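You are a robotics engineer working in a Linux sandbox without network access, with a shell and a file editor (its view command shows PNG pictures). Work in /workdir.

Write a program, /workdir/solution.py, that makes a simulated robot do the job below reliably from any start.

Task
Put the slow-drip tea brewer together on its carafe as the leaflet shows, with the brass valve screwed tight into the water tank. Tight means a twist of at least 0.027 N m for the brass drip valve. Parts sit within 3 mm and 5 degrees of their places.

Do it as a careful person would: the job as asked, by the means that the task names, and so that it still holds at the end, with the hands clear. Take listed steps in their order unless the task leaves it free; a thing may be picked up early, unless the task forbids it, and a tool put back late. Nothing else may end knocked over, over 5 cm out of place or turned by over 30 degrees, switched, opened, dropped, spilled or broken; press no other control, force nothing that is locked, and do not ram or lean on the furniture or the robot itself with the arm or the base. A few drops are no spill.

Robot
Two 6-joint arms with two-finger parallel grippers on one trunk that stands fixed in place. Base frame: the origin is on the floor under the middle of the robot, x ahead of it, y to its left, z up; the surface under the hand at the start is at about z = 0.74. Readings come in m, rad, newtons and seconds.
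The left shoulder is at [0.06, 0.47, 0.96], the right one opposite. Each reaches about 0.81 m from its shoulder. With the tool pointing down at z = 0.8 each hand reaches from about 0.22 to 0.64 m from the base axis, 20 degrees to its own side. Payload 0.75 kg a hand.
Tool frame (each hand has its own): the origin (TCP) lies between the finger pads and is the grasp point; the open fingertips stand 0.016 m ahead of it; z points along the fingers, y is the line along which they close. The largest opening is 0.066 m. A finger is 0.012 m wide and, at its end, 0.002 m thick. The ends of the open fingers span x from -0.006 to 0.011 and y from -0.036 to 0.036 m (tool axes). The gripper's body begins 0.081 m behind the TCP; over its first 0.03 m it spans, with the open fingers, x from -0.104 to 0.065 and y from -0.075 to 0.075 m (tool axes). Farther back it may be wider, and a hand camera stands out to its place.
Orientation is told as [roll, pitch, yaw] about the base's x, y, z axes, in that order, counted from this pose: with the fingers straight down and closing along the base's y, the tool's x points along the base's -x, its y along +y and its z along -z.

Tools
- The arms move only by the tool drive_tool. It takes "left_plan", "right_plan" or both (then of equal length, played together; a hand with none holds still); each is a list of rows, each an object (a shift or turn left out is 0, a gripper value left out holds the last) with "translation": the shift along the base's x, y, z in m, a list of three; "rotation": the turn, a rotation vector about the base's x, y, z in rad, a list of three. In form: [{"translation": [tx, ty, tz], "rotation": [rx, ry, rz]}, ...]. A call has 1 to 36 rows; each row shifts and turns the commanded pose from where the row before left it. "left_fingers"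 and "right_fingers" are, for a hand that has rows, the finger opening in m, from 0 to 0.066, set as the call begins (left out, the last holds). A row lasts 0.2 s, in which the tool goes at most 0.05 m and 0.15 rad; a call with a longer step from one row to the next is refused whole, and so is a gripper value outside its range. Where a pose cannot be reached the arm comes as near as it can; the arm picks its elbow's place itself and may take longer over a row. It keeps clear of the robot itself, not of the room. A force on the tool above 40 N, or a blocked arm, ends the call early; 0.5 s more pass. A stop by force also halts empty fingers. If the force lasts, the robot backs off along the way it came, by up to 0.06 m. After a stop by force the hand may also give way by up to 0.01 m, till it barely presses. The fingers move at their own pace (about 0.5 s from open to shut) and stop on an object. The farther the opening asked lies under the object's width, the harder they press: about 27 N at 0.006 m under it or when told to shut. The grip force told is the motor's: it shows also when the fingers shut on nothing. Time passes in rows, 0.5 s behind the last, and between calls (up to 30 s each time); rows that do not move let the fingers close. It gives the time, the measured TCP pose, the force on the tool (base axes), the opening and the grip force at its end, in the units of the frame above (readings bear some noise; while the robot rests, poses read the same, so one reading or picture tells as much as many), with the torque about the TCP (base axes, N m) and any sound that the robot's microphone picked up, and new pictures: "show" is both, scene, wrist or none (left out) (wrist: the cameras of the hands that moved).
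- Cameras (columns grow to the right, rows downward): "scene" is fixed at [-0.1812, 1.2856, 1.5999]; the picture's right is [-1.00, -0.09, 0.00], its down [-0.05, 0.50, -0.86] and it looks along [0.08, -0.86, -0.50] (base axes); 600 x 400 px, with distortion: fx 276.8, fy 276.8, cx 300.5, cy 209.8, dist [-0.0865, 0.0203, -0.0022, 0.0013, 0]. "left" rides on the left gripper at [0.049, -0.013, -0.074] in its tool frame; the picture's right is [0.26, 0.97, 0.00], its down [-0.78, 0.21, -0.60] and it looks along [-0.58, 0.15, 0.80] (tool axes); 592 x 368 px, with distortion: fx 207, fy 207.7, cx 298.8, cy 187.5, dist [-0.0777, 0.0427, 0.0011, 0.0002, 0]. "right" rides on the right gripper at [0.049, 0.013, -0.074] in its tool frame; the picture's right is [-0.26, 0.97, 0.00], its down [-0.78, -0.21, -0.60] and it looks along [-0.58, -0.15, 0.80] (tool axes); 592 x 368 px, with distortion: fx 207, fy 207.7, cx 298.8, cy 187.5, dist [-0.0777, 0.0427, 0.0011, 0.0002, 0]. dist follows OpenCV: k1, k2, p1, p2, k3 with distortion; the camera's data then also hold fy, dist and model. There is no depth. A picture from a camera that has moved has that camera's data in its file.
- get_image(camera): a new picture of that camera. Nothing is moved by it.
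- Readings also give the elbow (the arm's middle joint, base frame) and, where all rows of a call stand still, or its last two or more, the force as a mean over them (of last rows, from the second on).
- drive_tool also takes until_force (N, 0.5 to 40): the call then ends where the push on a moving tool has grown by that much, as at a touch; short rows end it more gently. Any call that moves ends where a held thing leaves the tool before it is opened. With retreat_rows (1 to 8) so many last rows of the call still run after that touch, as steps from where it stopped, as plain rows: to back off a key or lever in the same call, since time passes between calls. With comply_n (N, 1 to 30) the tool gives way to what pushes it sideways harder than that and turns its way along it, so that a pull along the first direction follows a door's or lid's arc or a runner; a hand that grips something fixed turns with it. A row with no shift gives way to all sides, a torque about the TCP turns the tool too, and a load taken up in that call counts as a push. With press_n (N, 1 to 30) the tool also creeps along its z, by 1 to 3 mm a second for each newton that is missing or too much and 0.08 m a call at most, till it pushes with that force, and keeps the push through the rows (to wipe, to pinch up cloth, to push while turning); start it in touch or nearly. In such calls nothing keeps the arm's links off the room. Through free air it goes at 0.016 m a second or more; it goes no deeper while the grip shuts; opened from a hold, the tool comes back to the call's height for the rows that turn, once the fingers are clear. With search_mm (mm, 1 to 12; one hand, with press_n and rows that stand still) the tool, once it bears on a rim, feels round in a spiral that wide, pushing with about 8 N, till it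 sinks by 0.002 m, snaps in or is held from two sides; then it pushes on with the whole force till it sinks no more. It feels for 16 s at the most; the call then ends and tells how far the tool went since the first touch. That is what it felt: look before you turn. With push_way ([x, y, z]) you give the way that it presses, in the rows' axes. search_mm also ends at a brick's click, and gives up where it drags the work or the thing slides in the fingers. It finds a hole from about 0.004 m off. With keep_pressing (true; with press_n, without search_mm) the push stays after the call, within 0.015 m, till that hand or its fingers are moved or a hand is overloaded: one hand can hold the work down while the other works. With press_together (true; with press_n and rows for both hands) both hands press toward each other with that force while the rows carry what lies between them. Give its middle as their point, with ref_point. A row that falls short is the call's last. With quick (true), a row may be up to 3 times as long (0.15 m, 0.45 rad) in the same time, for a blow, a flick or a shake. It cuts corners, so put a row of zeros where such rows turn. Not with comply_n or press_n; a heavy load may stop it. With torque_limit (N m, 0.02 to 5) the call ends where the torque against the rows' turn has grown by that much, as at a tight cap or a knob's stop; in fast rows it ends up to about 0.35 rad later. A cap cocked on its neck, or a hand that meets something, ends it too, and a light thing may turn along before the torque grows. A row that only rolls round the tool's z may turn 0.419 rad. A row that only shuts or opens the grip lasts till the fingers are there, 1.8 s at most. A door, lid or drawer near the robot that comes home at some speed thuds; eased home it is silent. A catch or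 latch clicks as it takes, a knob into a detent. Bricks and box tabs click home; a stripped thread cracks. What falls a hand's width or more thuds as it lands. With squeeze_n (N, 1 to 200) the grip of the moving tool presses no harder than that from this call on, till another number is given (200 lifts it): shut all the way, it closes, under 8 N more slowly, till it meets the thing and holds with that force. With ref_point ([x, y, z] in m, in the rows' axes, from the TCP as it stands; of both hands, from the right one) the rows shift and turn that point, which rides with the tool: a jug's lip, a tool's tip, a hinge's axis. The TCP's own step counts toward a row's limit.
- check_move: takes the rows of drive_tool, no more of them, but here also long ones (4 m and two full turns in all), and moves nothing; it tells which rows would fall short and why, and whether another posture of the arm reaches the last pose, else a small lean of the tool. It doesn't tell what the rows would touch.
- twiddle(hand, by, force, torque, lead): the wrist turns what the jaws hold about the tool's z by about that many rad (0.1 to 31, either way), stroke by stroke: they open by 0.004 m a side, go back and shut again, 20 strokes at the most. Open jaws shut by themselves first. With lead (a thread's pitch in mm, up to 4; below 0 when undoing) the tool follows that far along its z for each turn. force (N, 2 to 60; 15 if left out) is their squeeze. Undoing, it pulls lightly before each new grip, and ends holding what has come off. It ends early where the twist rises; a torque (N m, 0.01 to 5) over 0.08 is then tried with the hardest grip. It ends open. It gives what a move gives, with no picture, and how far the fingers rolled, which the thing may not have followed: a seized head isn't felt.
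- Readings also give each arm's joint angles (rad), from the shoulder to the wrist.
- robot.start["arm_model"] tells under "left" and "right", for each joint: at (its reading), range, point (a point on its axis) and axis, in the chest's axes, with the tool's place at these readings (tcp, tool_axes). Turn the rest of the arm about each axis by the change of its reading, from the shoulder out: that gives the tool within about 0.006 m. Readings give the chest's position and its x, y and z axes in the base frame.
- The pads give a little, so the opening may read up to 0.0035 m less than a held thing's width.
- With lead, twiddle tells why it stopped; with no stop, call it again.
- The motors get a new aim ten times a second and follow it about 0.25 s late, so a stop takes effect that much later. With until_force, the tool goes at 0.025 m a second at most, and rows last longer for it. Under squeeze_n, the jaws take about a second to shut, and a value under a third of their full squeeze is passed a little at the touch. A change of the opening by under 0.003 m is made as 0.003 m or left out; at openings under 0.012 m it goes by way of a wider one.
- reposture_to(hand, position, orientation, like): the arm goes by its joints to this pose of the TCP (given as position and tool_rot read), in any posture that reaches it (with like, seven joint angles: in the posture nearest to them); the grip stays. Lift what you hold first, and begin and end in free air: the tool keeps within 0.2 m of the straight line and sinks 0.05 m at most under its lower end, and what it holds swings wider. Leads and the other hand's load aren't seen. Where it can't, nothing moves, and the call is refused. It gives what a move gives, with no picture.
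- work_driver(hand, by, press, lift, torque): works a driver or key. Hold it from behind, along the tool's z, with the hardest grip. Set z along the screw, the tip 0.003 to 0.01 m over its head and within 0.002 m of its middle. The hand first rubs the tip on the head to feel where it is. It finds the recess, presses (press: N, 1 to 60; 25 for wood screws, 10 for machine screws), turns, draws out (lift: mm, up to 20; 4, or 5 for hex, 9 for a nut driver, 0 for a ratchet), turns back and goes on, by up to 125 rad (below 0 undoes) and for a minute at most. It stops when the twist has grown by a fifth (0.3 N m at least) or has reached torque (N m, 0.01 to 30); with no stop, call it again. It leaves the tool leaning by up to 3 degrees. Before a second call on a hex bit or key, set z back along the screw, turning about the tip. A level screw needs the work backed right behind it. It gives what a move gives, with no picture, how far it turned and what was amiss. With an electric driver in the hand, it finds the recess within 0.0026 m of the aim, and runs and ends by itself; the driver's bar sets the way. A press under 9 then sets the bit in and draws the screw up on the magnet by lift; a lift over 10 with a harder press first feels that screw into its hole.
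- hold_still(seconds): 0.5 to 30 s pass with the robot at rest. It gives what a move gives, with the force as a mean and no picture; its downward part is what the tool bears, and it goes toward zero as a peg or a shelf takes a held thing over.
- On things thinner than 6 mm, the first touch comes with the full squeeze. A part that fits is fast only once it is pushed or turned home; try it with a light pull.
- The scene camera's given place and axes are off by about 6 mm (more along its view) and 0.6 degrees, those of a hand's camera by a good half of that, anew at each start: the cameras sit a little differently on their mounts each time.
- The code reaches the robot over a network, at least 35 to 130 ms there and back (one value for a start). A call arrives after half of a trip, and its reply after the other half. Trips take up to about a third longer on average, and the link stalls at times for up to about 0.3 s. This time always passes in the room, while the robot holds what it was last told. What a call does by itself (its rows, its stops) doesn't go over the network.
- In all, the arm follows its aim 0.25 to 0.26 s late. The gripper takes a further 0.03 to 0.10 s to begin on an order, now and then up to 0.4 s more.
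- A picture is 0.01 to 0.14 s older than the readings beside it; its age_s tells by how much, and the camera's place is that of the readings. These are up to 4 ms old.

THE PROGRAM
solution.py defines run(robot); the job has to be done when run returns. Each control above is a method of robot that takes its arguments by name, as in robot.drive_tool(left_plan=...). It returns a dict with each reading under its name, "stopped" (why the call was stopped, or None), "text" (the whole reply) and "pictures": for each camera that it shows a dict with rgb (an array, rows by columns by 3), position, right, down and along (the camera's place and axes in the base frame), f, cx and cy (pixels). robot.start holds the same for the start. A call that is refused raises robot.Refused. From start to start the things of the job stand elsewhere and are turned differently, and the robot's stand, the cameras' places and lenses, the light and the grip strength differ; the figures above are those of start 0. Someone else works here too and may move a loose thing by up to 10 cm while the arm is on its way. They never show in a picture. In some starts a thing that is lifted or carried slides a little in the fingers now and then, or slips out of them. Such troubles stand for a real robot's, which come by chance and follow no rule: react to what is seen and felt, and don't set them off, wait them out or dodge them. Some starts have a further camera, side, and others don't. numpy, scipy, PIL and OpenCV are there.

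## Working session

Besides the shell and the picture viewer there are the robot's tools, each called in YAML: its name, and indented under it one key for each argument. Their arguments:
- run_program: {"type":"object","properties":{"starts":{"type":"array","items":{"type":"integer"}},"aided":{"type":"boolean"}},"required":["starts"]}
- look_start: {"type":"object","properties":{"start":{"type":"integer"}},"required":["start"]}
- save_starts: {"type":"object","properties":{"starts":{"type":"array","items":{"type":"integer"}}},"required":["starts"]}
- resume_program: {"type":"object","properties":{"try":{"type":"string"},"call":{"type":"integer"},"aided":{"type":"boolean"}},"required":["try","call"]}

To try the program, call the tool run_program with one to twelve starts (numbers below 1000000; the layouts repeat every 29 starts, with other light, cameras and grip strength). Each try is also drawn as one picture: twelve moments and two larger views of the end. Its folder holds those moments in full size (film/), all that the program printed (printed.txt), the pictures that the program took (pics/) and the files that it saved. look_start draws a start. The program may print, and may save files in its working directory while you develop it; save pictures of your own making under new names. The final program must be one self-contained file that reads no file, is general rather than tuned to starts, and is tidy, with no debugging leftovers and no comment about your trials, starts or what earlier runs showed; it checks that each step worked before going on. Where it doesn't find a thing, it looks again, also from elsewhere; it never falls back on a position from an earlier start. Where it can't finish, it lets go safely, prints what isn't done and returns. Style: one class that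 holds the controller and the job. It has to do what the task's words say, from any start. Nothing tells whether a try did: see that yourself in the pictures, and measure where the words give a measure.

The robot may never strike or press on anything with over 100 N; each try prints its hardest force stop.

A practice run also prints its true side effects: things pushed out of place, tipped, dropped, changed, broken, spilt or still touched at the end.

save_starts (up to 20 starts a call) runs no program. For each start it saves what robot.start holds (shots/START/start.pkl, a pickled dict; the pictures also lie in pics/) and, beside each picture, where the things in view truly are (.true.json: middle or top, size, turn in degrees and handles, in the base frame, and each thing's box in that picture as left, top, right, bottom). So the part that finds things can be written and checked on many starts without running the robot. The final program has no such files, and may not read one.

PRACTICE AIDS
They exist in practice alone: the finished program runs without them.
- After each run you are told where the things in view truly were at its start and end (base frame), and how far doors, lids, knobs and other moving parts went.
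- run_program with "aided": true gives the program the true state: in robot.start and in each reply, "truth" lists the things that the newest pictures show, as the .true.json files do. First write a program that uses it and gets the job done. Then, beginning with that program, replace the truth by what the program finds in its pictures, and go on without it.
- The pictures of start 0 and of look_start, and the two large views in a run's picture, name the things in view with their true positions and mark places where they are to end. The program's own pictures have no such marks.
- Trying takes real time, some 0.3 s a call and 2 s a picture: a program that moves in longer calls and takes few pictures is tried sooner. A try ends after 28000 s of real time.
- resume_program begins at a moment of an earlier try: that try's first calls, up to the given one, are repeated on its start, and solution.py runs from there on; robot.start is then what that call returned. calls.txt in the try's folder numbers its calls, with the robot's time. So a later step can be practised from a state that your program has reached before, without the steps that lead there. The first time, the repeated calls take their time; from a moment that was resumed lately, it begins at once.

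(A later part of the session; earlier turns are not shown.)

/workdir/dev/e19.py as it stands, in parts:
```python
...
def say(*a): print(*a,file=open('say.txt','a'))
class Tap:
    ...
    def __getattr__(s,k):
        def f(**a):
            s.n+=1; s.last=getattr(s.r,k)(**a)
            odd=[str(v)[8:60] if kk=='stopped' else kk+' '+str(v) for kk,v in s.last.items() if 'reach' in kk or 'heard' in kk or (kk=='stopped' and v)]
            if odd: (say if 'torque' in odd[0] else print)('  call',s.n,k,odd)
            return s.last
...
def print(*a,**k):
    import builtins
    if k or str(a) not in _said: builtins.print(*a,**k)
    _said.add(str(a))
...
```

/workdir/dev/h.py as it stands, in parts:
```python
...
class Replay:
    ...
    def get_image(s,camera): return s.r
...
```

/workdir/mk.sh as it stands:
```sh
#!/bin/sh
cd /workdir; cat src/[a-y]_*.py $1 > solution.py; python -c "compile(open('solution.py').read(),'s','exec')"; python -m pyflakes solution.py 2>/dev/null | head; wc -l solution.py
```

```bash
cd /workdir; cat src/g_job.py
```

```text
    # ------------------------------------------------------------------ handling

    def park(self, hand):
        if norm(self.pose(hand)[0] - PARKING[hand]) > 0.05:
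            self.travel(hand, PARKING[hand], attitude(0))

    def make_room(self, hand):
        """Takes the other hand out of this one's way."""
        self.park(HANDS[hand == "left"])

    def back_off(self, hand):
        """Draws the open hand back along its fingers."""
        at, rotation = self.pose(hand)
        self.line(hand, at - STANDOFF * rotation[:, 2], rotation, step=0.01)

    def lift(self, hand, height):
        at, rotation = self.pose(hand)
        self.line(hand, at + UP * height, rotation, step=0.01)

    def holds(self, hand, name):
        return -0.004 < self.gap(hand) - 2 * PARTS[name][0] * MM < 0.004

    def check_hold(self, hand):
        load = self.arms[hand].load
        if load and not self.holds(hand, load.name):
            raise Mishap(f"the {load.name} has slipped out of the fingers")

    def lost(self, name, what):
        self.missing.add(name)
        return Mishap(f"the {name} {what}")

    def pick(self, plan):
        """Takes a part, looking at it twice on the way in, and lifts it."""
        hand, rotation, name = plan.hand, plan.pick, plan.goal.name
        body = self.body(name)
        at = self.grip_pose(body, rotation)[0]
        self.travel(hand, at - STANDOFF * rotation[:, 2], rotation)
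        if opening(body) < OPEN:
            self.fingers(hand, opening(body))
        for way in (0.5, 0):
            found = self.locate(self.look(hand), body)
            if found is None:
                raise self.lost(name, "is not where it was")
            self.note(found)
            rotation = swivel(body.axis, self.body(name).axis) @ rotation
            body, before = posed(name, found.foot, self.body(name).axis), at
            at = self.grip_pose(body, rotation)[0]
            if norm(at - before) > 0.02:
                raise Mishap(f"the {name} has been moved")
            self.line(hand, at - way * STANDOFF * rotation[:, 2], rotation, step=0.01)
        self.settle(hand, at, rotation, PINCH, across=1.5 * MM)
        self.fingers(hand, (2 * PARTS[name][0] - 6) * MM)
        if not self.holds(hand, name):
            raise self.lost(name, "was not between the fingers")
        at, axes = self.pose(hand)
        self.arms[hand].load = posed(name, (body.foot - at) @ axes * [1, 0, 1], unit(body.axis @ axes * [1, 0, 1]))
        self.arms[hand].lean = plan.lean
        self.lift(hand, rise(body))
        self.check_hold(hand)

    def rest_pose(self, plan, foot):
        """The tool's pose, about as planned, that brings the held part's foot to this place."""
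        load = self.arms[plan.hand].load
        rotation = swivel(plan.put @ load.axis, plan.goal.axis) @ plan.put
        position = foot - rotation @ load.foot
        position[2] = max(position[2], TABLE - 0.02 * rotation[2, 2])       # the fingertips stay off the table
        return position, rotation

    def take_aim(self, plan):
        """Brings the held part over its place, sees how both truly stand, and gives the place."""
        hand, goal, load = plan.hand, plan.goal, self.arms[plan.hand].load
        for further in (0, 0.015, 0.03):
            at, axes = self.rest_pose(plan, goal.foot + UP * rise(goal))
            self.travel(hand, at + self.peep(goal, axes) + further * unit(0.3 * UP + axes[:, 1]), axes)
            view = self.look(hand)
            held = self.locate_load(view)
            if held:
                at, axes = view.tool
                load.foot, load.axis = (held.foot - at) @ axes, held.axis @ axes
            if not on_tower(goal):
                return goal.foot
            top = held and self.locate_top(view, held)
            if top:
                return self.rim(view, top) + UP * (self.seat(load.name) - self.seat(top.name) - PARTS[top.name][2] * MM)
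        if held is None:
            raise Mishap(f"the {load.name} sits askew in the fingers")
        raise self.lost(self.built.pop(), "is not where it was set down")

    def has_slid(self, hand):
        view, load = self.look(hand), self.arms[hand].load
        held, (at, axes) = self.locate_load(view), view.tool
        return held is None or norm((held.foot - at) @ axes - load.foot) > 0.004

    def lower(self, plan, place, height):
        """Lets the held part down from this height over a place; tells whether it got there."""
        hand = plan.hand
        self.settle(hand, *self.rest_pose(plan, place + UP * height), self.arms[hand].load.foot)
        at, axes = self.rest_pose(plan, place)
        for beyond in 0, 0.0025:
            self.line(hand, at - UP * beyond, axes, step=0.004, learn=False)
            self.check_hold(hand)
            short = self.pose(hand)[0][2] - at[2]
            if short < 0.0015:
                break
        return short < 0.004

    def brings_tank(self, hand):
        """Whether the tank comes along on a light pull at the held valve."""
        (at, axes), heights = self.pose(hand), []
        guess = posed("tank", self.feet["tank"] + UP * 0.002)
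        for pull in 0, 0.007:
            self.settle(hand, at + UP * pull, axes, across=2 * MM, height=1.2 * MM)
            tank = self.locate(self.look(hand), guess, 0.012)
            heights.append(tank.foot[2] if tank else np.nan)
        self.line(hand, at, axes, step=0.004, learn=False)
        return heights[1] - heights[0] > 0.003

    def seems_in(self, hand, place):
        """Whether the held valve is seen to stand as deep as it does in the nut."""
        view = self.look(hand)
        valve, tank = self.locate_load(view), self.locate(view, self.body("tank"))
        seat = tank.foot[2] + self.seat("valve") - self.seat("tank") if tank else place[2]
        return valve and valve.foot[2] - (seat + place[2]) / 2 < 0.004

    def thread(self, plan, place):
        """Feels for the nut with the valve's tip. A leaning hand sees the depth poorly, and goes by the pull."""
        for spot in place, *circle(place - UP * 0.002, 0.002, 5):
            self.lower(plan, spot, 0.013)
            if plan.lean == 0 and self.seems_in(plan.hand, place) or self.brings_tank(plan.hand):
                return True
        return False

    def set_down(self, plan):
        """Brings the held part onto its seat, aiming anew if it slides or sticks; gives the place."""
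        hand, goal, name = plan.hand, plan.goal, plan.goal.name
        entry = ENTRY[name] * MM if on_tower(goal) else 0.011 * (name == "valve")
        for attempt in range(4):
            place = self.take_aim(plan)
            if on_tower(goal) and name != "valve":
                known = self.plumb.setdefault(hand, place[:2] - self.drift)
                if name == "collar":    # If it has stuck, it may have dragged the carafe along.
                    self.plumb = {whose: axis + place[:2] - known for whose, axis in self.plumb.items()}
                if attempt == 0:    # The part has some play on the one below; that keeps the tower plumb.
                    place[:2] -= unit(self.drift) * min(0.8 * norm(self.drift), 0.0007)
            for height in rise(goal), entry + 0.008:
                self.line(hand, *self.rest_pose(plan, place + UP * height), step=0.01)
                self.check_hold(hand)
            if name == "valve" and on_tower(goal):
                down = self.thread(plan, place)
            elif attempt < 2 and self.has_slid(hand):
                down = False
            else:
                down = self.lower(plan, place - UP * 0.002 * (not on_tower(goal)), entry + 0.005) or not on_tower(goal)
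            if down:
                return place
            self.lift(hand, self.rest_pose(plan, place)[0][2] + rise(goal) - self.pose(hand)[0][2])
        raise Mishap(f"the {name} does not go down to its place")

    def put(self, plan):
        """Sets the held part down on the table or on the tower, lets go, and checks how it rests."""
        hand, goal, name = plan.hand, plan.goal, plan.goal.name
        place = self.set_down(plan)
        self.fingers(hand, OPEN)
        self.arms[hand].load = None
        self.note(posed(name, place, goal.axis))
        self.back_off(hand)
        view = self.look(hand)
        found = self.locate(view, posed(name, place, goal.axis))
        if found is None:
            raise self.lost(name, "is not where it was set down")
        self.note(found)
        if on_tower(goal) and name != "valve":
            off = found.foot - place
            if norm(off[:2]) > 0.005 or off[2] > 0.004 or found.axis[2] < np.cos(0.08):
                raise Mishap(f"the {name} is not seated")
            self.drift = self.rim(view, found)[:2] - self.plumb[hand]

    def carry(self, plan):
        self.tries[plan.goal.name, plan.hand, plan.lean] += 1
        self.make_room(plan.hand)
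        self.pick(plan)
        self.put(plan)

    def sight_axis(self, hand):
        """Looks at the bare carafe as the hand will later look at the tank, so that their errors cancel."""
        self.make_room(hand)
        knob = self.place_in_tower("valve", self.site)
        at, rotation = self.grip_pose(knob, attitude(heading_to(hand, knob.foot)))
        lower = self.seat("tank") + (PARTS["tank"][2] - PARTS["carafe"][2]) * MM
        self.travel(hand, at + UP * (0.012 - lower), rotation)
        view = self.look(hand)
        carafe = self.locate(view, self.body("carafe"))
        if carafe is None:
            raise self.lost(self.built.pop(), "is not where it was set down")
        self.plumb["above"] = self.rim(view, carafe)[:2]

    def sight_knob(self, hand, roll):
        """Looks at the tank from over the valve's knob, and gives the pose for gripping that."""
        rotation = attitude(heading_to(hand, self.feet["valve"]), roll=roll)
        self.swing(hand, self.grip_pose(self.body("valve"), rotation)[0] + UP * 0.012, rotation)
        view = self.look(hand)
        tank = self.locate(view, self.body("tank"))
        if tank is None:
            raise Mishap("the tank is not to be seen under the hand")
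        foot = self.rim(view, tank) + UP * (self.seat("valve") - self.seat("tank") - 0.072)
        for name in self.built:
            self.feet[name] = np.r_[foot[:2], self.feet[name][2]]
        return self.grip_pose(posed("valve", foot), rotation)

    def take_knob(self, hand, at, rotation):
        self.line(hand, at, rotation)
        self.settle(hand, at, rotation, PINCH * UP, across=0.8 * MM)
        self.fingers(hand, 0)
        if not self.holds(hand, "valve"):
            raise Mishap("the valve's knob was not between the fingers")

    def leave_knob(self, hand, at):
        self.fingers(hand, 0.028)
        self.line(hand, at + UP * 0.012, self.pose(hand)[1])
        self.fingers(hand, OPEN)
        if not self.arms[hand].anchored:
            self.anchor(hand)

    def stroke(self, hand, force, angle, **limit):
        """Turns the valve's knob once from a fresh grip: (how far it went, whether it met a stop).

        The hand presses down meanwhile, or the tank would turn along before the valve is tight."""
        at, rotation = self.sight_knob(hand, -STROKE)
        self.take_knob(hand, at, rotation)
        self.bear(hand, force)
        start = self.joints(hand)[5]
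        stopped = not self.roll(hand, angle - STROKE, 0.14 if angle > 2 else 0.06, **limit)
        turned = self.joints(hand)[5] - start
        self.bear(hand, 0)
        self.leave_knob(hand, at)
        return turned, stopped

    def true_up(self, hand):
        """Shifts the upper parts within their play until the tank stands over the carafe's axis."""
        for tries_left in range(4, -1, -1):
            at, rotation = self.sight_knob(hand, 0)
            middle = self.feet["tank"][:2]
            self.drift = middle - self.plumb.setdefault("above", self.plumb.get(hand, middle - self.drift))
            if not (tries_left and 0.0013 < norm(self.drift) < WHOLE_PLAY):
                return
            shift = -np.r_[self.drift, 0]
            x, y, _ = shift @ rotation
            rotation = rotation @ about_z(np.arctan(-x / y))
            self.swing(hand, at + UP * 0.012, rotation)
            self.take_knob(hand, at, rotation)
            # The tank goes a little too far at first, to bring the parts under it along.
            for beyond in UP * 0.002 + 0.001 * unit(shift), np.zeros(3):
                self.settle(hand, at + shift + beyond, rotation, PINCH * UP, across=0.6 * MM, height=1.5 * MM)
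            self.leave_knob(hand, at + shift)

    def screw(self, hand):
        """Runs the valve down its thread and tightens it until the wrist feels it stop."""
        self.make_room(hand)
        rotation = attitude(heading_to(hand, self.feet["valve"]))
        self.travel(hand, self.grip_pose(self.body("valve"), rotation)[0] + UP * 0.03, rotation)
        total = 0
        for _ in range(6):
            turned, stopped = self.stroke(hand, 4, 2 * STROKE, torque_limit=TWIST)
            total += turned
            if total > 2.3 * 2 * np.pi or (stopped and total > 1.9 * 2 * np.pi):
                break
        if not (stopped or any(self.stroke(hand, force, 1.0, torque_limit=TWIST)[1] for force in (8, 5, 11))):
            raise Mishap("the valve has not come tight")
        # A stop throws the wrist back a little, so the last stroke goes on till the tank turns along.
        self.stroke(hand, 7, 0.7)
        self.tight = True
        self.true_up(hand)
        self.back_off(hand)

    def recover(self):
        """Frees the hands after a mishap; a part that is still held goes back on the table."""
        for hand, arm in self.arms.items():
            load = arm.load
            if load and self.holds(hand, load.name):
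                grip = SimpleNamespace(hand=hand, lean=arm.lean, merit=1)
                for goal in self.standing_places(load.name) + self.lying_places(load.name):
                    plan = self.plan_carry([grip], goal, self.feet)
                    if plan:
                        self.put(plan)
                        break
                else:
                    raise Trouble(f"there is nowhere to put the {load.name}")
            elif load:
                at, axes = self.pose(hand)
                self.note(posed(load.name, np.r_[(at + axes @ load.foot)[:2], TABLE]))
                self.missing.add(load.name)
                arm.load = None
                self.lift(hand, 0.02)
                self.fingers(hand, OPEN)
            elif self.gap(hand) < OPEN - 0.004:
                self.fingers(hand, OPEN)
                self.back_off(hand)

    # ------------------------------------------------------------------ the job

    def top(self):
        return [name for name in self.built if name != "valve"][-1]

    def stays(self, name):
        """Whether a part is in its place as it is. A valve that stands in the tank is fast there."""
        if name == "valve":
            return on_tower(self.body(name))
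        return name == "carafe" and norm(self.feet[name][:2] - self.site) < 0.001

    def advance(self):
        """Takes the next step toward the finished brewer."""
        name = list(PARTS)[len(self.built)]
        if self.missing:
            self.search(min(self.missing, key=list(PARTS).index))
            if not self.built:
                self.site, self.plumb, self.drift = None, {}, np.zeros(2)
            return
        if "valve" not in self.toppled and not on_tower(self.body("valve")):
            self.holder = self.feet["valve"]
        if self.site is None:
            self.site = self.choose_site()
        blockers = [] if self.built else self.in_the_way(self.site)[0]
        if blockers:
            self.carry(self.plan_detour(blockers[0]))
        elif "valve" in self.built and not self.tight:
            self.screw("left")
        else:
            if not self.stays(name):
                plan = self.plan_stacking(self.body(name), self.site)
                self.carry(plan or self.plan_detour(name))
                if plan is None:
                    return
            self.built.append(name)
            self.site, self.berth = self.feet[name][:2], CARAFE_SWEEP
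            if name == "carafe":
                self.sight_axis("left")

    def work(self):
        self.survey()
        for _ in range(45):
            try:
                self.recover()
                if len(self.built) == len(PARTS):
                    for hand in HANDS:
                        self.park(hand)
                    return
                self.advance()
            except Mishap as mishap:
                print(f"{mishap}; trying again")
        raise Trouble("too much has gone wrong")

    def give_up(self, why):
        """Lets go of what is held where that is safe, clears the hands and tells what is left."""
        try:
            self.recover()
            for hand in HANDS:
                self.park(hand)
        except Exception as error:
            print(f"The hands are not clear: {error}")
        left = [f"placing the {name}" for name in PARTS if name not in self.built]
        print(f"Stopped: {why}. Not done: {', '.join(left + ['tightening the valve'] * (not self.tight))}.")


def run(robot):
    brewer = Brewer(robot)
    try:
        brewer.work()
        print("The brewer is put together and its valve is tight.")
    except Exception as error:      # Whatever stops the job, the hands let go safely.
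        brewer.give_up(error)
```

```bash
cd /workdir; cp dev/e19.py dev/e20.py; python - <<'E'
s=open('dev/e20.py').read()
s=s.replace("""            if odd: (say if""","""            if s.last.get('stopped') and 'torque' not in str(s.last['stopped']):
                say('STOP',s.n,k,s.last['text']); 
                for c in 'scene','right','left': s.r.get_image(camera=c)
                pickle.dump((a,{x:y for x,y in s.last.items() if x!='pictures'},{x:y for x,y in s.prev.items() if x!='pictures'},dict(B.feet)),open('stop%d.pkl'%s.n,'wb'))
            s.prev=s.last
            if odd: (say if""")
open('dev/e20.py','w').write(s)
E
./mk.sh dev/e20.py
```

```text
1634 solution.py
```

run_program:
  starts: [2026]
  aided: true

```text
start 2026: the program ran to its end; ended at 609 s after 401 calls; force stops 0; side effects: none; picture: runs/061_start2026/film.png
truly, at the start (base frame, m): glass carafe middle [0.567, 0.05, 0.784], turned 145.0 degrees; black collar middle [0.359, 0.016, 0.753], turned 169.0 degrees; short glass chamber middle [0.368, 0.179, 0.769], turned -160.0 degrees; steel flower basket middle [0.533, 0.267, 0.763], turned -24.0 degrees; copper shower plate middle [0.439, -0.178, 0.75], turned 37.0 degrees; blue-striped water tank middle [0.669, -0.116, 0.775], turned 40.0 degrees; bamboo lid middle [0.645, 0.426, 0.749], turned -38.0 degrees; brass drip valve middle [0.562, 0.41, 0.803], turned -90.0 degrees
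truly, at the end (base frame, m): glass carafe middle [0.347, 0.159, 0.784], turned 165.0 degrees; black collar middle [0.363, 0.156, 0.831], turned -162.0 degrees; short glass chamber middle [0.364, 0.156, 0.861], turned -164.0 degrees; steel flower basket middle [0.364, 0.155, 0.881], turned -51.0 degrees; copper shower plate middle [0.363, 0.154, 0.907], turned 53.0 degrees; blue-striped water tank middle [0.363, 0.153, 0.943], turned -80.0 degrees; bamboo lid middle [0.362, 0.153, 0.98], turned -97.0 degrees; brass drip valve middle [0.363, 0.153, 0.963], turned 79.0 degrees; bamboo valve holder middle [0.561, 0.411, 0.751], turned -90.0 degrees
The brewer is put together and its valve is tight.
aims 10 off [0. 1.] [1. 1.] [1. 0.] [ 0. -1.] [ 0. -2.] [ 0. -2.] [-1. -2.]
```

```bash
cd /workdir; cat > solution.py <<'E'
def run(robot):
    print(robot.start["text"][:1500])
    for c in ("scene","right","left"):
        robot.get_image(camera=c)
E
```

```text
(no output)
```

resume_program:
  try: "060_start2026"
  call: 104
  aided: true

```text
start 2026: the program ran to its end; ended at 164 s after 3 calls; force stops 1, the hardest at 40 N; side effects: db carafe is still touched; picture: runs/062_start2026/film.png
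truly, at the start (base frame, m): glass carafe middle [0.567, 0.05, 0.784], turned 145.0 degrees; black collar middle [0.359, 0.016, 0.753], turned 169.0 degrees; short glass chamber middle [0.368, 0.179, 0.769], turned -160.0 degrees; steel flower basket middle [0.533, 0.267, 0.763], turned -24.0 degrees; copper shower plate middle [0.439, -0.178, 0.75], turned 37.0 degrees; blue-striped water tank middle [0.669, -0.116, 0.775], turned 40.0 degrees; bamboo lid middle [0.645, 0.426, 0.749], turned -38.0 degrees; brass drip valve middle [0.562, 0.41, 0.803], turned -90.0 degrees
truly, at the end (base frame, m): glass carafe middle [0.562, 0.049, 0.806], turned 145.0 degrees; black collar middle [0.359, 0.016, 0.753], turned 169.0 degrees; short glass chamber middle [0.373, 0.347, 0.769], turned -138.0 degrees; steel flower basket middle [0.533, 0.267, 0.763], turned -24.0 degrees; copper shower plate middle [0.439, -0.178, 0.75], turned 37.0 degrees; blue-striped water tank middle [0.669, -0.116, 0.775], turned 40.0 degrees; bamboo lid middle [0.645, 0.426, 0.749], turned -38.0 degrees; brass drip valve middle [0.562, 0.41, 0.803], turned -90.0 degrees; leaflet middle [0.799, 0.188, 0.873], turned -90.0 degrees; bamboo valve holder middle [0.562, 0.41, 0.751], turned -90.0 degrees
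time: 163.2
left_position: [0.2943, 0.5508, 1.0863]
left_tool_rot: [0.007, 0.005, -0.037]
left_ft_force: [-1.0, -1.1, -1.5]
left_moment: [0.09, -0.15, 0.01]
left_finger_gap: 0.066
left_grip_force: 0.1
left_joint angles: [-0.325, -0.361, 0.0, 1.852, -0.009, 1.656, -0.363]
left_elbow: [0.0119, 0.4541, 1.2621]
right_position: [0.5671, 0.0492, 0.8581]
right_tool_rot: [-0.11, -0.73, 0.903]
right_ft_force: [-7.1, -4.8, -0.5]
right_moment: [-0.36, 0.2, -0.04]
right_finger_gap: 0.0545
right_grip_force: 32.3
right_joint angles: [0.812, 1.1, 0.0, 0.593, -0.073, 0.716, -0.014]
right_elbow: [0.2629, -0.2569, 1.0431]
right joints allow a turn about the tool's z of: [2.967, -2.967]
chest position: [0.0, -0.0001, 0.96]
chest axes: [[1.0, 0.0, 0.0], [0.0, 1.0, 0.0], [0.0, 0.0, 1.0]]
head pan, tilt: [0.113, 0.792]
stops so far: 1, the hardest at 40 N
stopped in row 3 (right hand): the force on the tool passed its limit at 40 N (the readings are from after the stop); the commanded pose is now the measured one
```

```bash
cd /workdir; ./mk.sh; cmp solution.py solution_060.py.bak && echo same; ls runs | tail -3
```

```text
1560 solution.py
same
060_start2035
061_start2026
062_start2026
```

```bash
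cd /workdir; ls runs/062_start2026/pics runs/062_start2026/film; cmp solution.py solution_060.py.bak && echo same
```

```text
runs/062_start2026/film:
00_0s.png
01_14s.png
02_26s.png
03_35s.png
04_49s.png
05_61s.png
06_74s.png
07_119s.png
08_133s.png
09_141s.png
10_162s.png
11_164s.png

runs/062_start2026/pics:
124_scene.json
124_scene.png
125_right.json
125_right.png
126_left.json
126_left.png
same
```

View /workdir/runs/062_start2026/film.png

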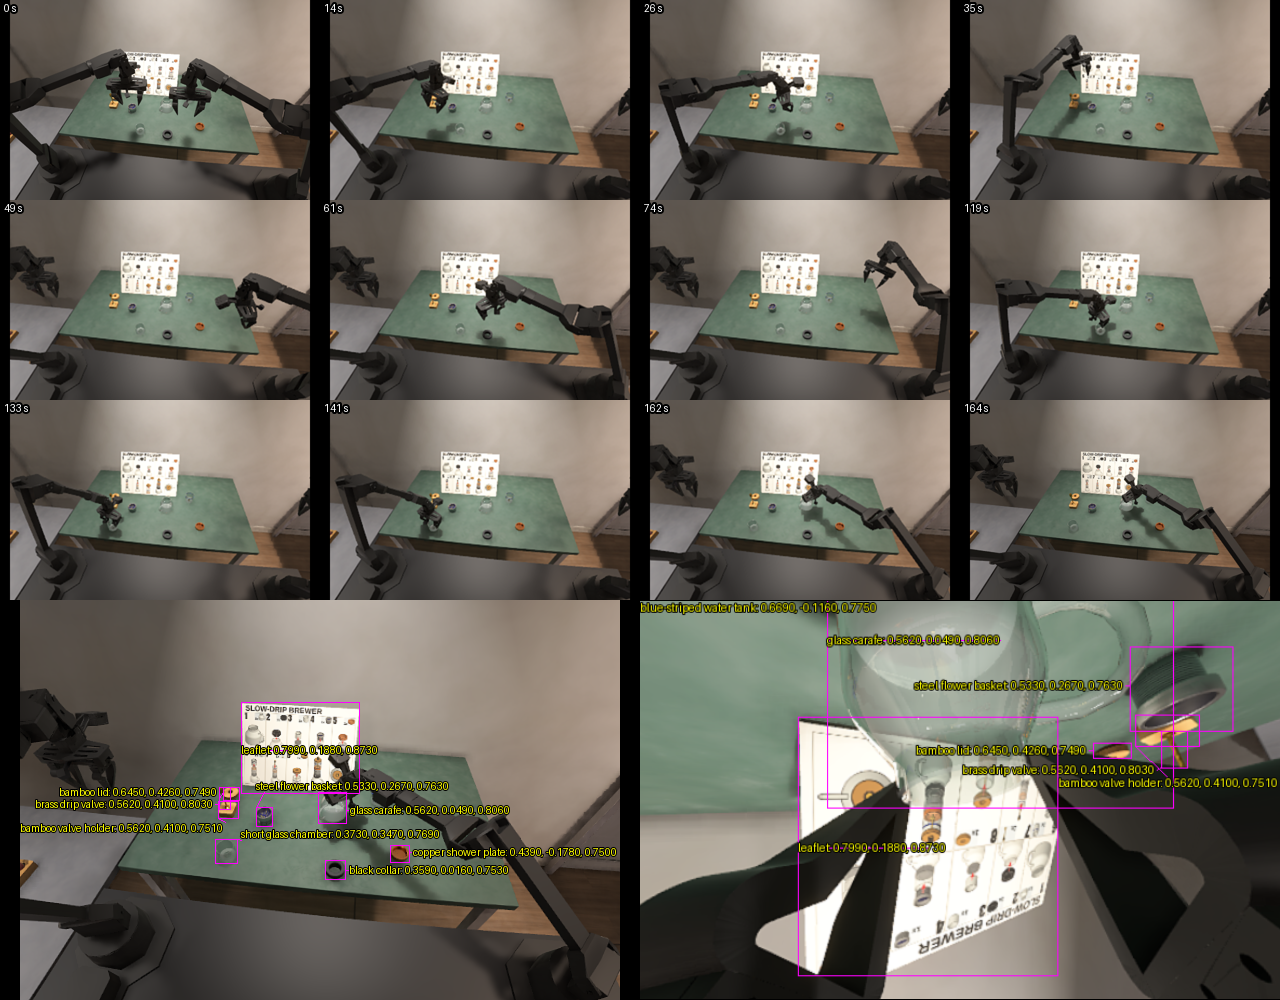

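```bash
cd /workdir; grep -l "force on the tool\|stopped on its way\|blocked" runs/0[3-6]*/printed.txt | wc -l; ls -d runs/0[3-6]* | wc -l; grep -H "force on the tool\|stopped on its way\|blocked\|in row" runs/0[4-6]*/printed.txt | cut -c1-170 | tail -40
```

```text
8
159
runs/042_start20/printed.txt:  call 401 drive_tool ['in row 1 (right hand): the held thing left the tool;']
runs/042_start21/printed.txt:  call 270 drive_tool ['in row 5 (right hand): the held thing left the tool;']
runs/042_start21/printed.txt:  call 376 drive_tool ['in row 5 (left hand): the held thing left the tool; ']
runs/042_start22/printed.txt:  call 279 drive_tool ['in row 5 (left hand): the held thing left the tool; ']
runs/042_start22/printed.txt:  call 330 drive_tool ['in row 5 (left hand): the held thing left the tool; ']
runs/043_start21/printed.txt:  call 174 drive_tool ['in row 1 (left hand): the held thing left the tool; ']
runs/043_start22/printed.txt:  call 280 drive_tool ['in row 6 (right hand): the held thing left the tool;', 'heard thud']
runs/043_start28/printed.txt:  call 172 drive_tool ['in row 5 (right hand): the held thing left the tool;']
runs/043_start28/printed.txt:  call 207 drive_tool ['in row 10 (right hand): the held thing left the tool', 'heard thud']
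runs/047_start142/printed.txt:  call 217 drive_tool ['in row 5 (left hand): the held thing left the tool; ']
runs/047_start143/printed.txt:  call 161 drive_tool ['in row 5 (right hand): the held thing left the tool;']
runs/047_start143/printed.txt:  call 463 drive_tool ['in row 4 (left hand): the held thing left the tool; ']
runs/048_start19/printed.txt:  call 361 drive_tool ['in row 1 (left hand): the force on the tool passed i']
runs/048_start19/printed.txt:  call 608 drive_tool ['in row 1 (left hand): the force on the tool passed i']
runs/048_start19/printed.txt:  call 711 drive_tool ['in row 1 (left hand): the force on the tool passed i']
runs/048_start19/printed.txt:  call 839 drive_tool ['in row 1 (left hand): the force on the tool passed i']
runs/048_start19/printed.txt:  call 906 drive_tool ['in row 5 (left hand): the held thing left the tool; ']
runs/048_start19/printed.txt:  call 1033 drive_tool ['in row 1 (left hand): the force on the tool passed i']
runs/048_start21/printed.txt:  call 271 drive_tool ['in row 5 (right hand): the held thing left the tool;']
runs/049_start18/printed.txt:  call 420 drive_tool ['in row 10 (left hand): the held thing left the tool;']
runs/049_start19/printed.txt:  call 477 drive_tool ['in row 5 (left hand): the held thing left the tool; ']
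runs/049_start21/printed.txt:  call 220 drive_tool ['in row 19 (left hand): the held thing left the tool;']
runs/049_start24/printed.txt:  call 151 drive_tool ['in row 4 (right hand): the held thing left the tool;']
runs/049_start24/printed.txt:  call 197 drive_tool ['in row 6 (right hand): the held thing left the tool;', 'heard thud']
runs/049_start24/printed.txt:  call 353 drive_tool ['in row 5 (left hand): the held thing left the tool; ']
runs/055_start165/printed.txt:  call 98 drive_tool ['in row 4 (left hand): the held thing left the tool; ']
runs/058_start169/printed.txt:  call 233 drive_tool ['in row 5 (right hand): the held thing left the tool;']
runs/058_start169/printed.txt:  call 252 drive_tool ['in row 10 (right hand): the held thing left the tool']
runs/058_start170/printed.txt:  call 99 drive_tool ['in row 5 (right hand): the held thing left the tool;']
runs/058_start170/printed.txt:  call 172 drive_tool ['in row 5 (left hand): the held thing left the tool; ']
runs/058_start171/printed.txt:  call 76 drive_tool ['in row 1 (right hand): the held thing left the tool;']
runs/058_start172/printed.txt:  call 250 drive_tool ['in row 5 (left hand): the held thing left the tool; ']
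runs/058_start175/printed.txt:  call 101 drive_tool ['in row 7 (left hand): the held thing left the tool; ']
runs/058_start175/printed.txt:  call 364 drive_tool ['in row 4 (left hand): the held thing left the tool; ']
runs/058_start28/printed.txt:  call 201 drive_tool ['in row 5 (right hand): the held thing left the tool;']
runs/059_start180/printed.txt:  call 147 drive_tool ['in row 5 (left hand): the held thing left the tool; ']
runs/059_start183/printed.txt:  call 265 drive_tool ['in row 5 (left hand): the held thing left the tool; ']
runs/059_start188/printed.txt:  call 428 drive_tool ['in row 6 (left hand): the held thing left the tool; ']
runs/060_start2026/printed.txt:the right hand is stopped on its way; trying again
runs/062_start2026/printed.txt:stopped in row 3 (right hand): the force on the tool passed its limit at 40 N (the readings are from after the stop); the commanded pose is
```

```bash
cd /workdir; cat > solution.py <<'E'
def run(robot):
    print("\n".join(l for l in robot.start["text"].split("\n") if not l.startswith(("left","chest","head","truth")))[:900])
E
```

```text
(no output)
```

resume_program:
  try: "060_start2026"
  call: 106

```text
start 2026: the program ran to its end; ended at 166 s after 0 calls; force stops 2, the hardest at 40 N; side effects: db carafe is still touched; picture: runs/063_start2026/film.png
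truly, at the start (base frame, m): glass carafe middle [0.567, 0.05, 0.784], turned 145.0 degrees; black collar middle [0.359, 0.016, 0.753], turned 169.0 degrees; short glass chamber middle [0.368, 0.179, 0.769], turned -160.0 degrees; steel flower basket middle [0.533, 0.267, 0.763], turned -24.0 degrees; copper shower plate middle [0.439, -0.178, 0.75], turned 37.0 degrees; blue-striped water tank middle [0.669, -0.116, 0.775], turned 40.0 degrees; bamboo lid middle [0.645, 0.426, 0.749], turned -38.0 degrees; brass drip valve middle [0.562, 0.41, 0.803], turned -90.0 degrees
truly, at the end (base frame, m): glass carafe middle [0.544, 0.048, 0.797], turned 146.0 degrees; black collar middle [0.359, 0.016, 0.753], turned 169.0 degrees; short glass chamber middle [0.373, 0.347, 0.769], turned -138.0 degrees; steel flower basket middle [0.533, 0.267, 0.763], turned -24.0 degrees; copper shower plate middle [0.439, -0.178, 0.75], turned 37.0 degrees; blue-striped water tank middle [0.669, -0.116, 0.775], turned 40.0 degrees; bamboo lid middle [0.645, 0.426, 0.749], turned -38.0 degrees; brass drip valve middle [0.562, 0.41, 0.803], turned -90.0 degrees; leaflet middle [0.799, 0.188, 0.873], turned -90.0 degrees; bamboo valve holder middle [0.562, 0.41, 0.751], turned -90.0 degrees
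time: 165.7
right_position: [0.552, 0.0503, 0.8487]
right_tool_rot: [-0.112, -0.67, 0.911]
right_ft_force: [-17.3, -18.2, -3.4]
right_moment: [0.33, -0.22, 0.06]
right_finger_gap: 0.0545
right_grip_force: 32.2
right_joint angles: [0.831, 1.096, 0.0, 0.607, -0.089, 0.764, 0.002]
right_elbow: [0.2579, -0.2529, 1.0441]
right joints allow a turn about the tool's z of: [2.967, -2.967]
stops so far: 2, the hardest at 40 N
stopped in row 5 (right hand): the force on the tool passed its limit at 40 N (the readings are from after the stop); the commanded pose is now the measured one
```

resume_program:
  try: "060_start2026"
  call: 108

```text
start 2026: the program ran to its end; ended at 168 s after 0 calls; force stops 3, the hardest at 57 N; side effects: db carafe is still touched; picture: runs/064_start2026/film.png
truly, at the start (base frame, m): glass carafe middle [0.567, 0.05, 0.784], turned 145.0 degrees; black collar middle [0.359, 0.016, 0.753], turned 169.0 degrees; short glass chamber middle [0.368, 0.179, 0.769], turned -160.0 degrees; steel flower basket middle [0.533, 0.267, 0.763], turned -24.0 degrees; copper shower plate middle [0.439, -0.178, 0.75], turned 37.0 degrees; blue-striped water tank middle [0.669, -0.116, 0.775], turned 40.0 degrees; bamboo lid middle [0.645, 0.426, 0.749], turned -38.0 degrees; brass drip valve middle [0.562, 0.41, 0.803], turned -90.0 degrees
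truly, at the end (base frame, m): glass carafe middle [0.529, 0.04, 0.815], turned 146.0 degrees; black collar middle [0.359, 0.016, 0.753], turned 169.0 degrees; short glass chamber middle [0.373, 0.347, 0.769], turned -138.0 degrees; steel flower basket middle [0.533, 0.267, 0.763], turned -24.0 degrees; copper shower plate middle [0.439, -0.178, 0.75], turned 37.0 degrees; blue-striped water tank middle [0.669, -0.116, 0.775], turned 40.0 degrees; bamboo lid middle [0.645, 0.426, 0.749], turned -38.0 degrees; brass drip valve middle [0.562, 0.41, 0.803], turned -90.0 degrees; leaflet middle [0.799, 0.188, 0.873], turned -90.0 degrees; bamboo valve holder middle [0.562, 0.41, 0.751], turned -90.0 degrees
time: 168.3
right_position: [0.5405, 0.0439, 0.866]
right_tool_rot: [-0.105, -0.595, 0.904]
right_ft_force: [-15.7, -17.1, -4.7]
right_moment: [0.33, -0.19, 0.07]
right_finger_gap: 0.0545
right_grip_force: 32.2
right_joint angles: [0.838, 1.072, 0.0, 0.569, -0.087, 0.904, -0.002]
right_elbow: [0.2549, -0.2529, 1.0511]
right joints allow a turn about the tool's z of: [2.967, -2.967]
stops so far: 3, the hardest at 57 N
stopped in row 6 (right hand): the force on the tool passed its limit at 57 N (the readings are from after the stop); the commanded pose is now the measured one
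```

```bash
cd /workdir; ./mk.sh; cmp solution.py solution_060.py.bak && echo same
```

```text
1560 solution.py
same
```

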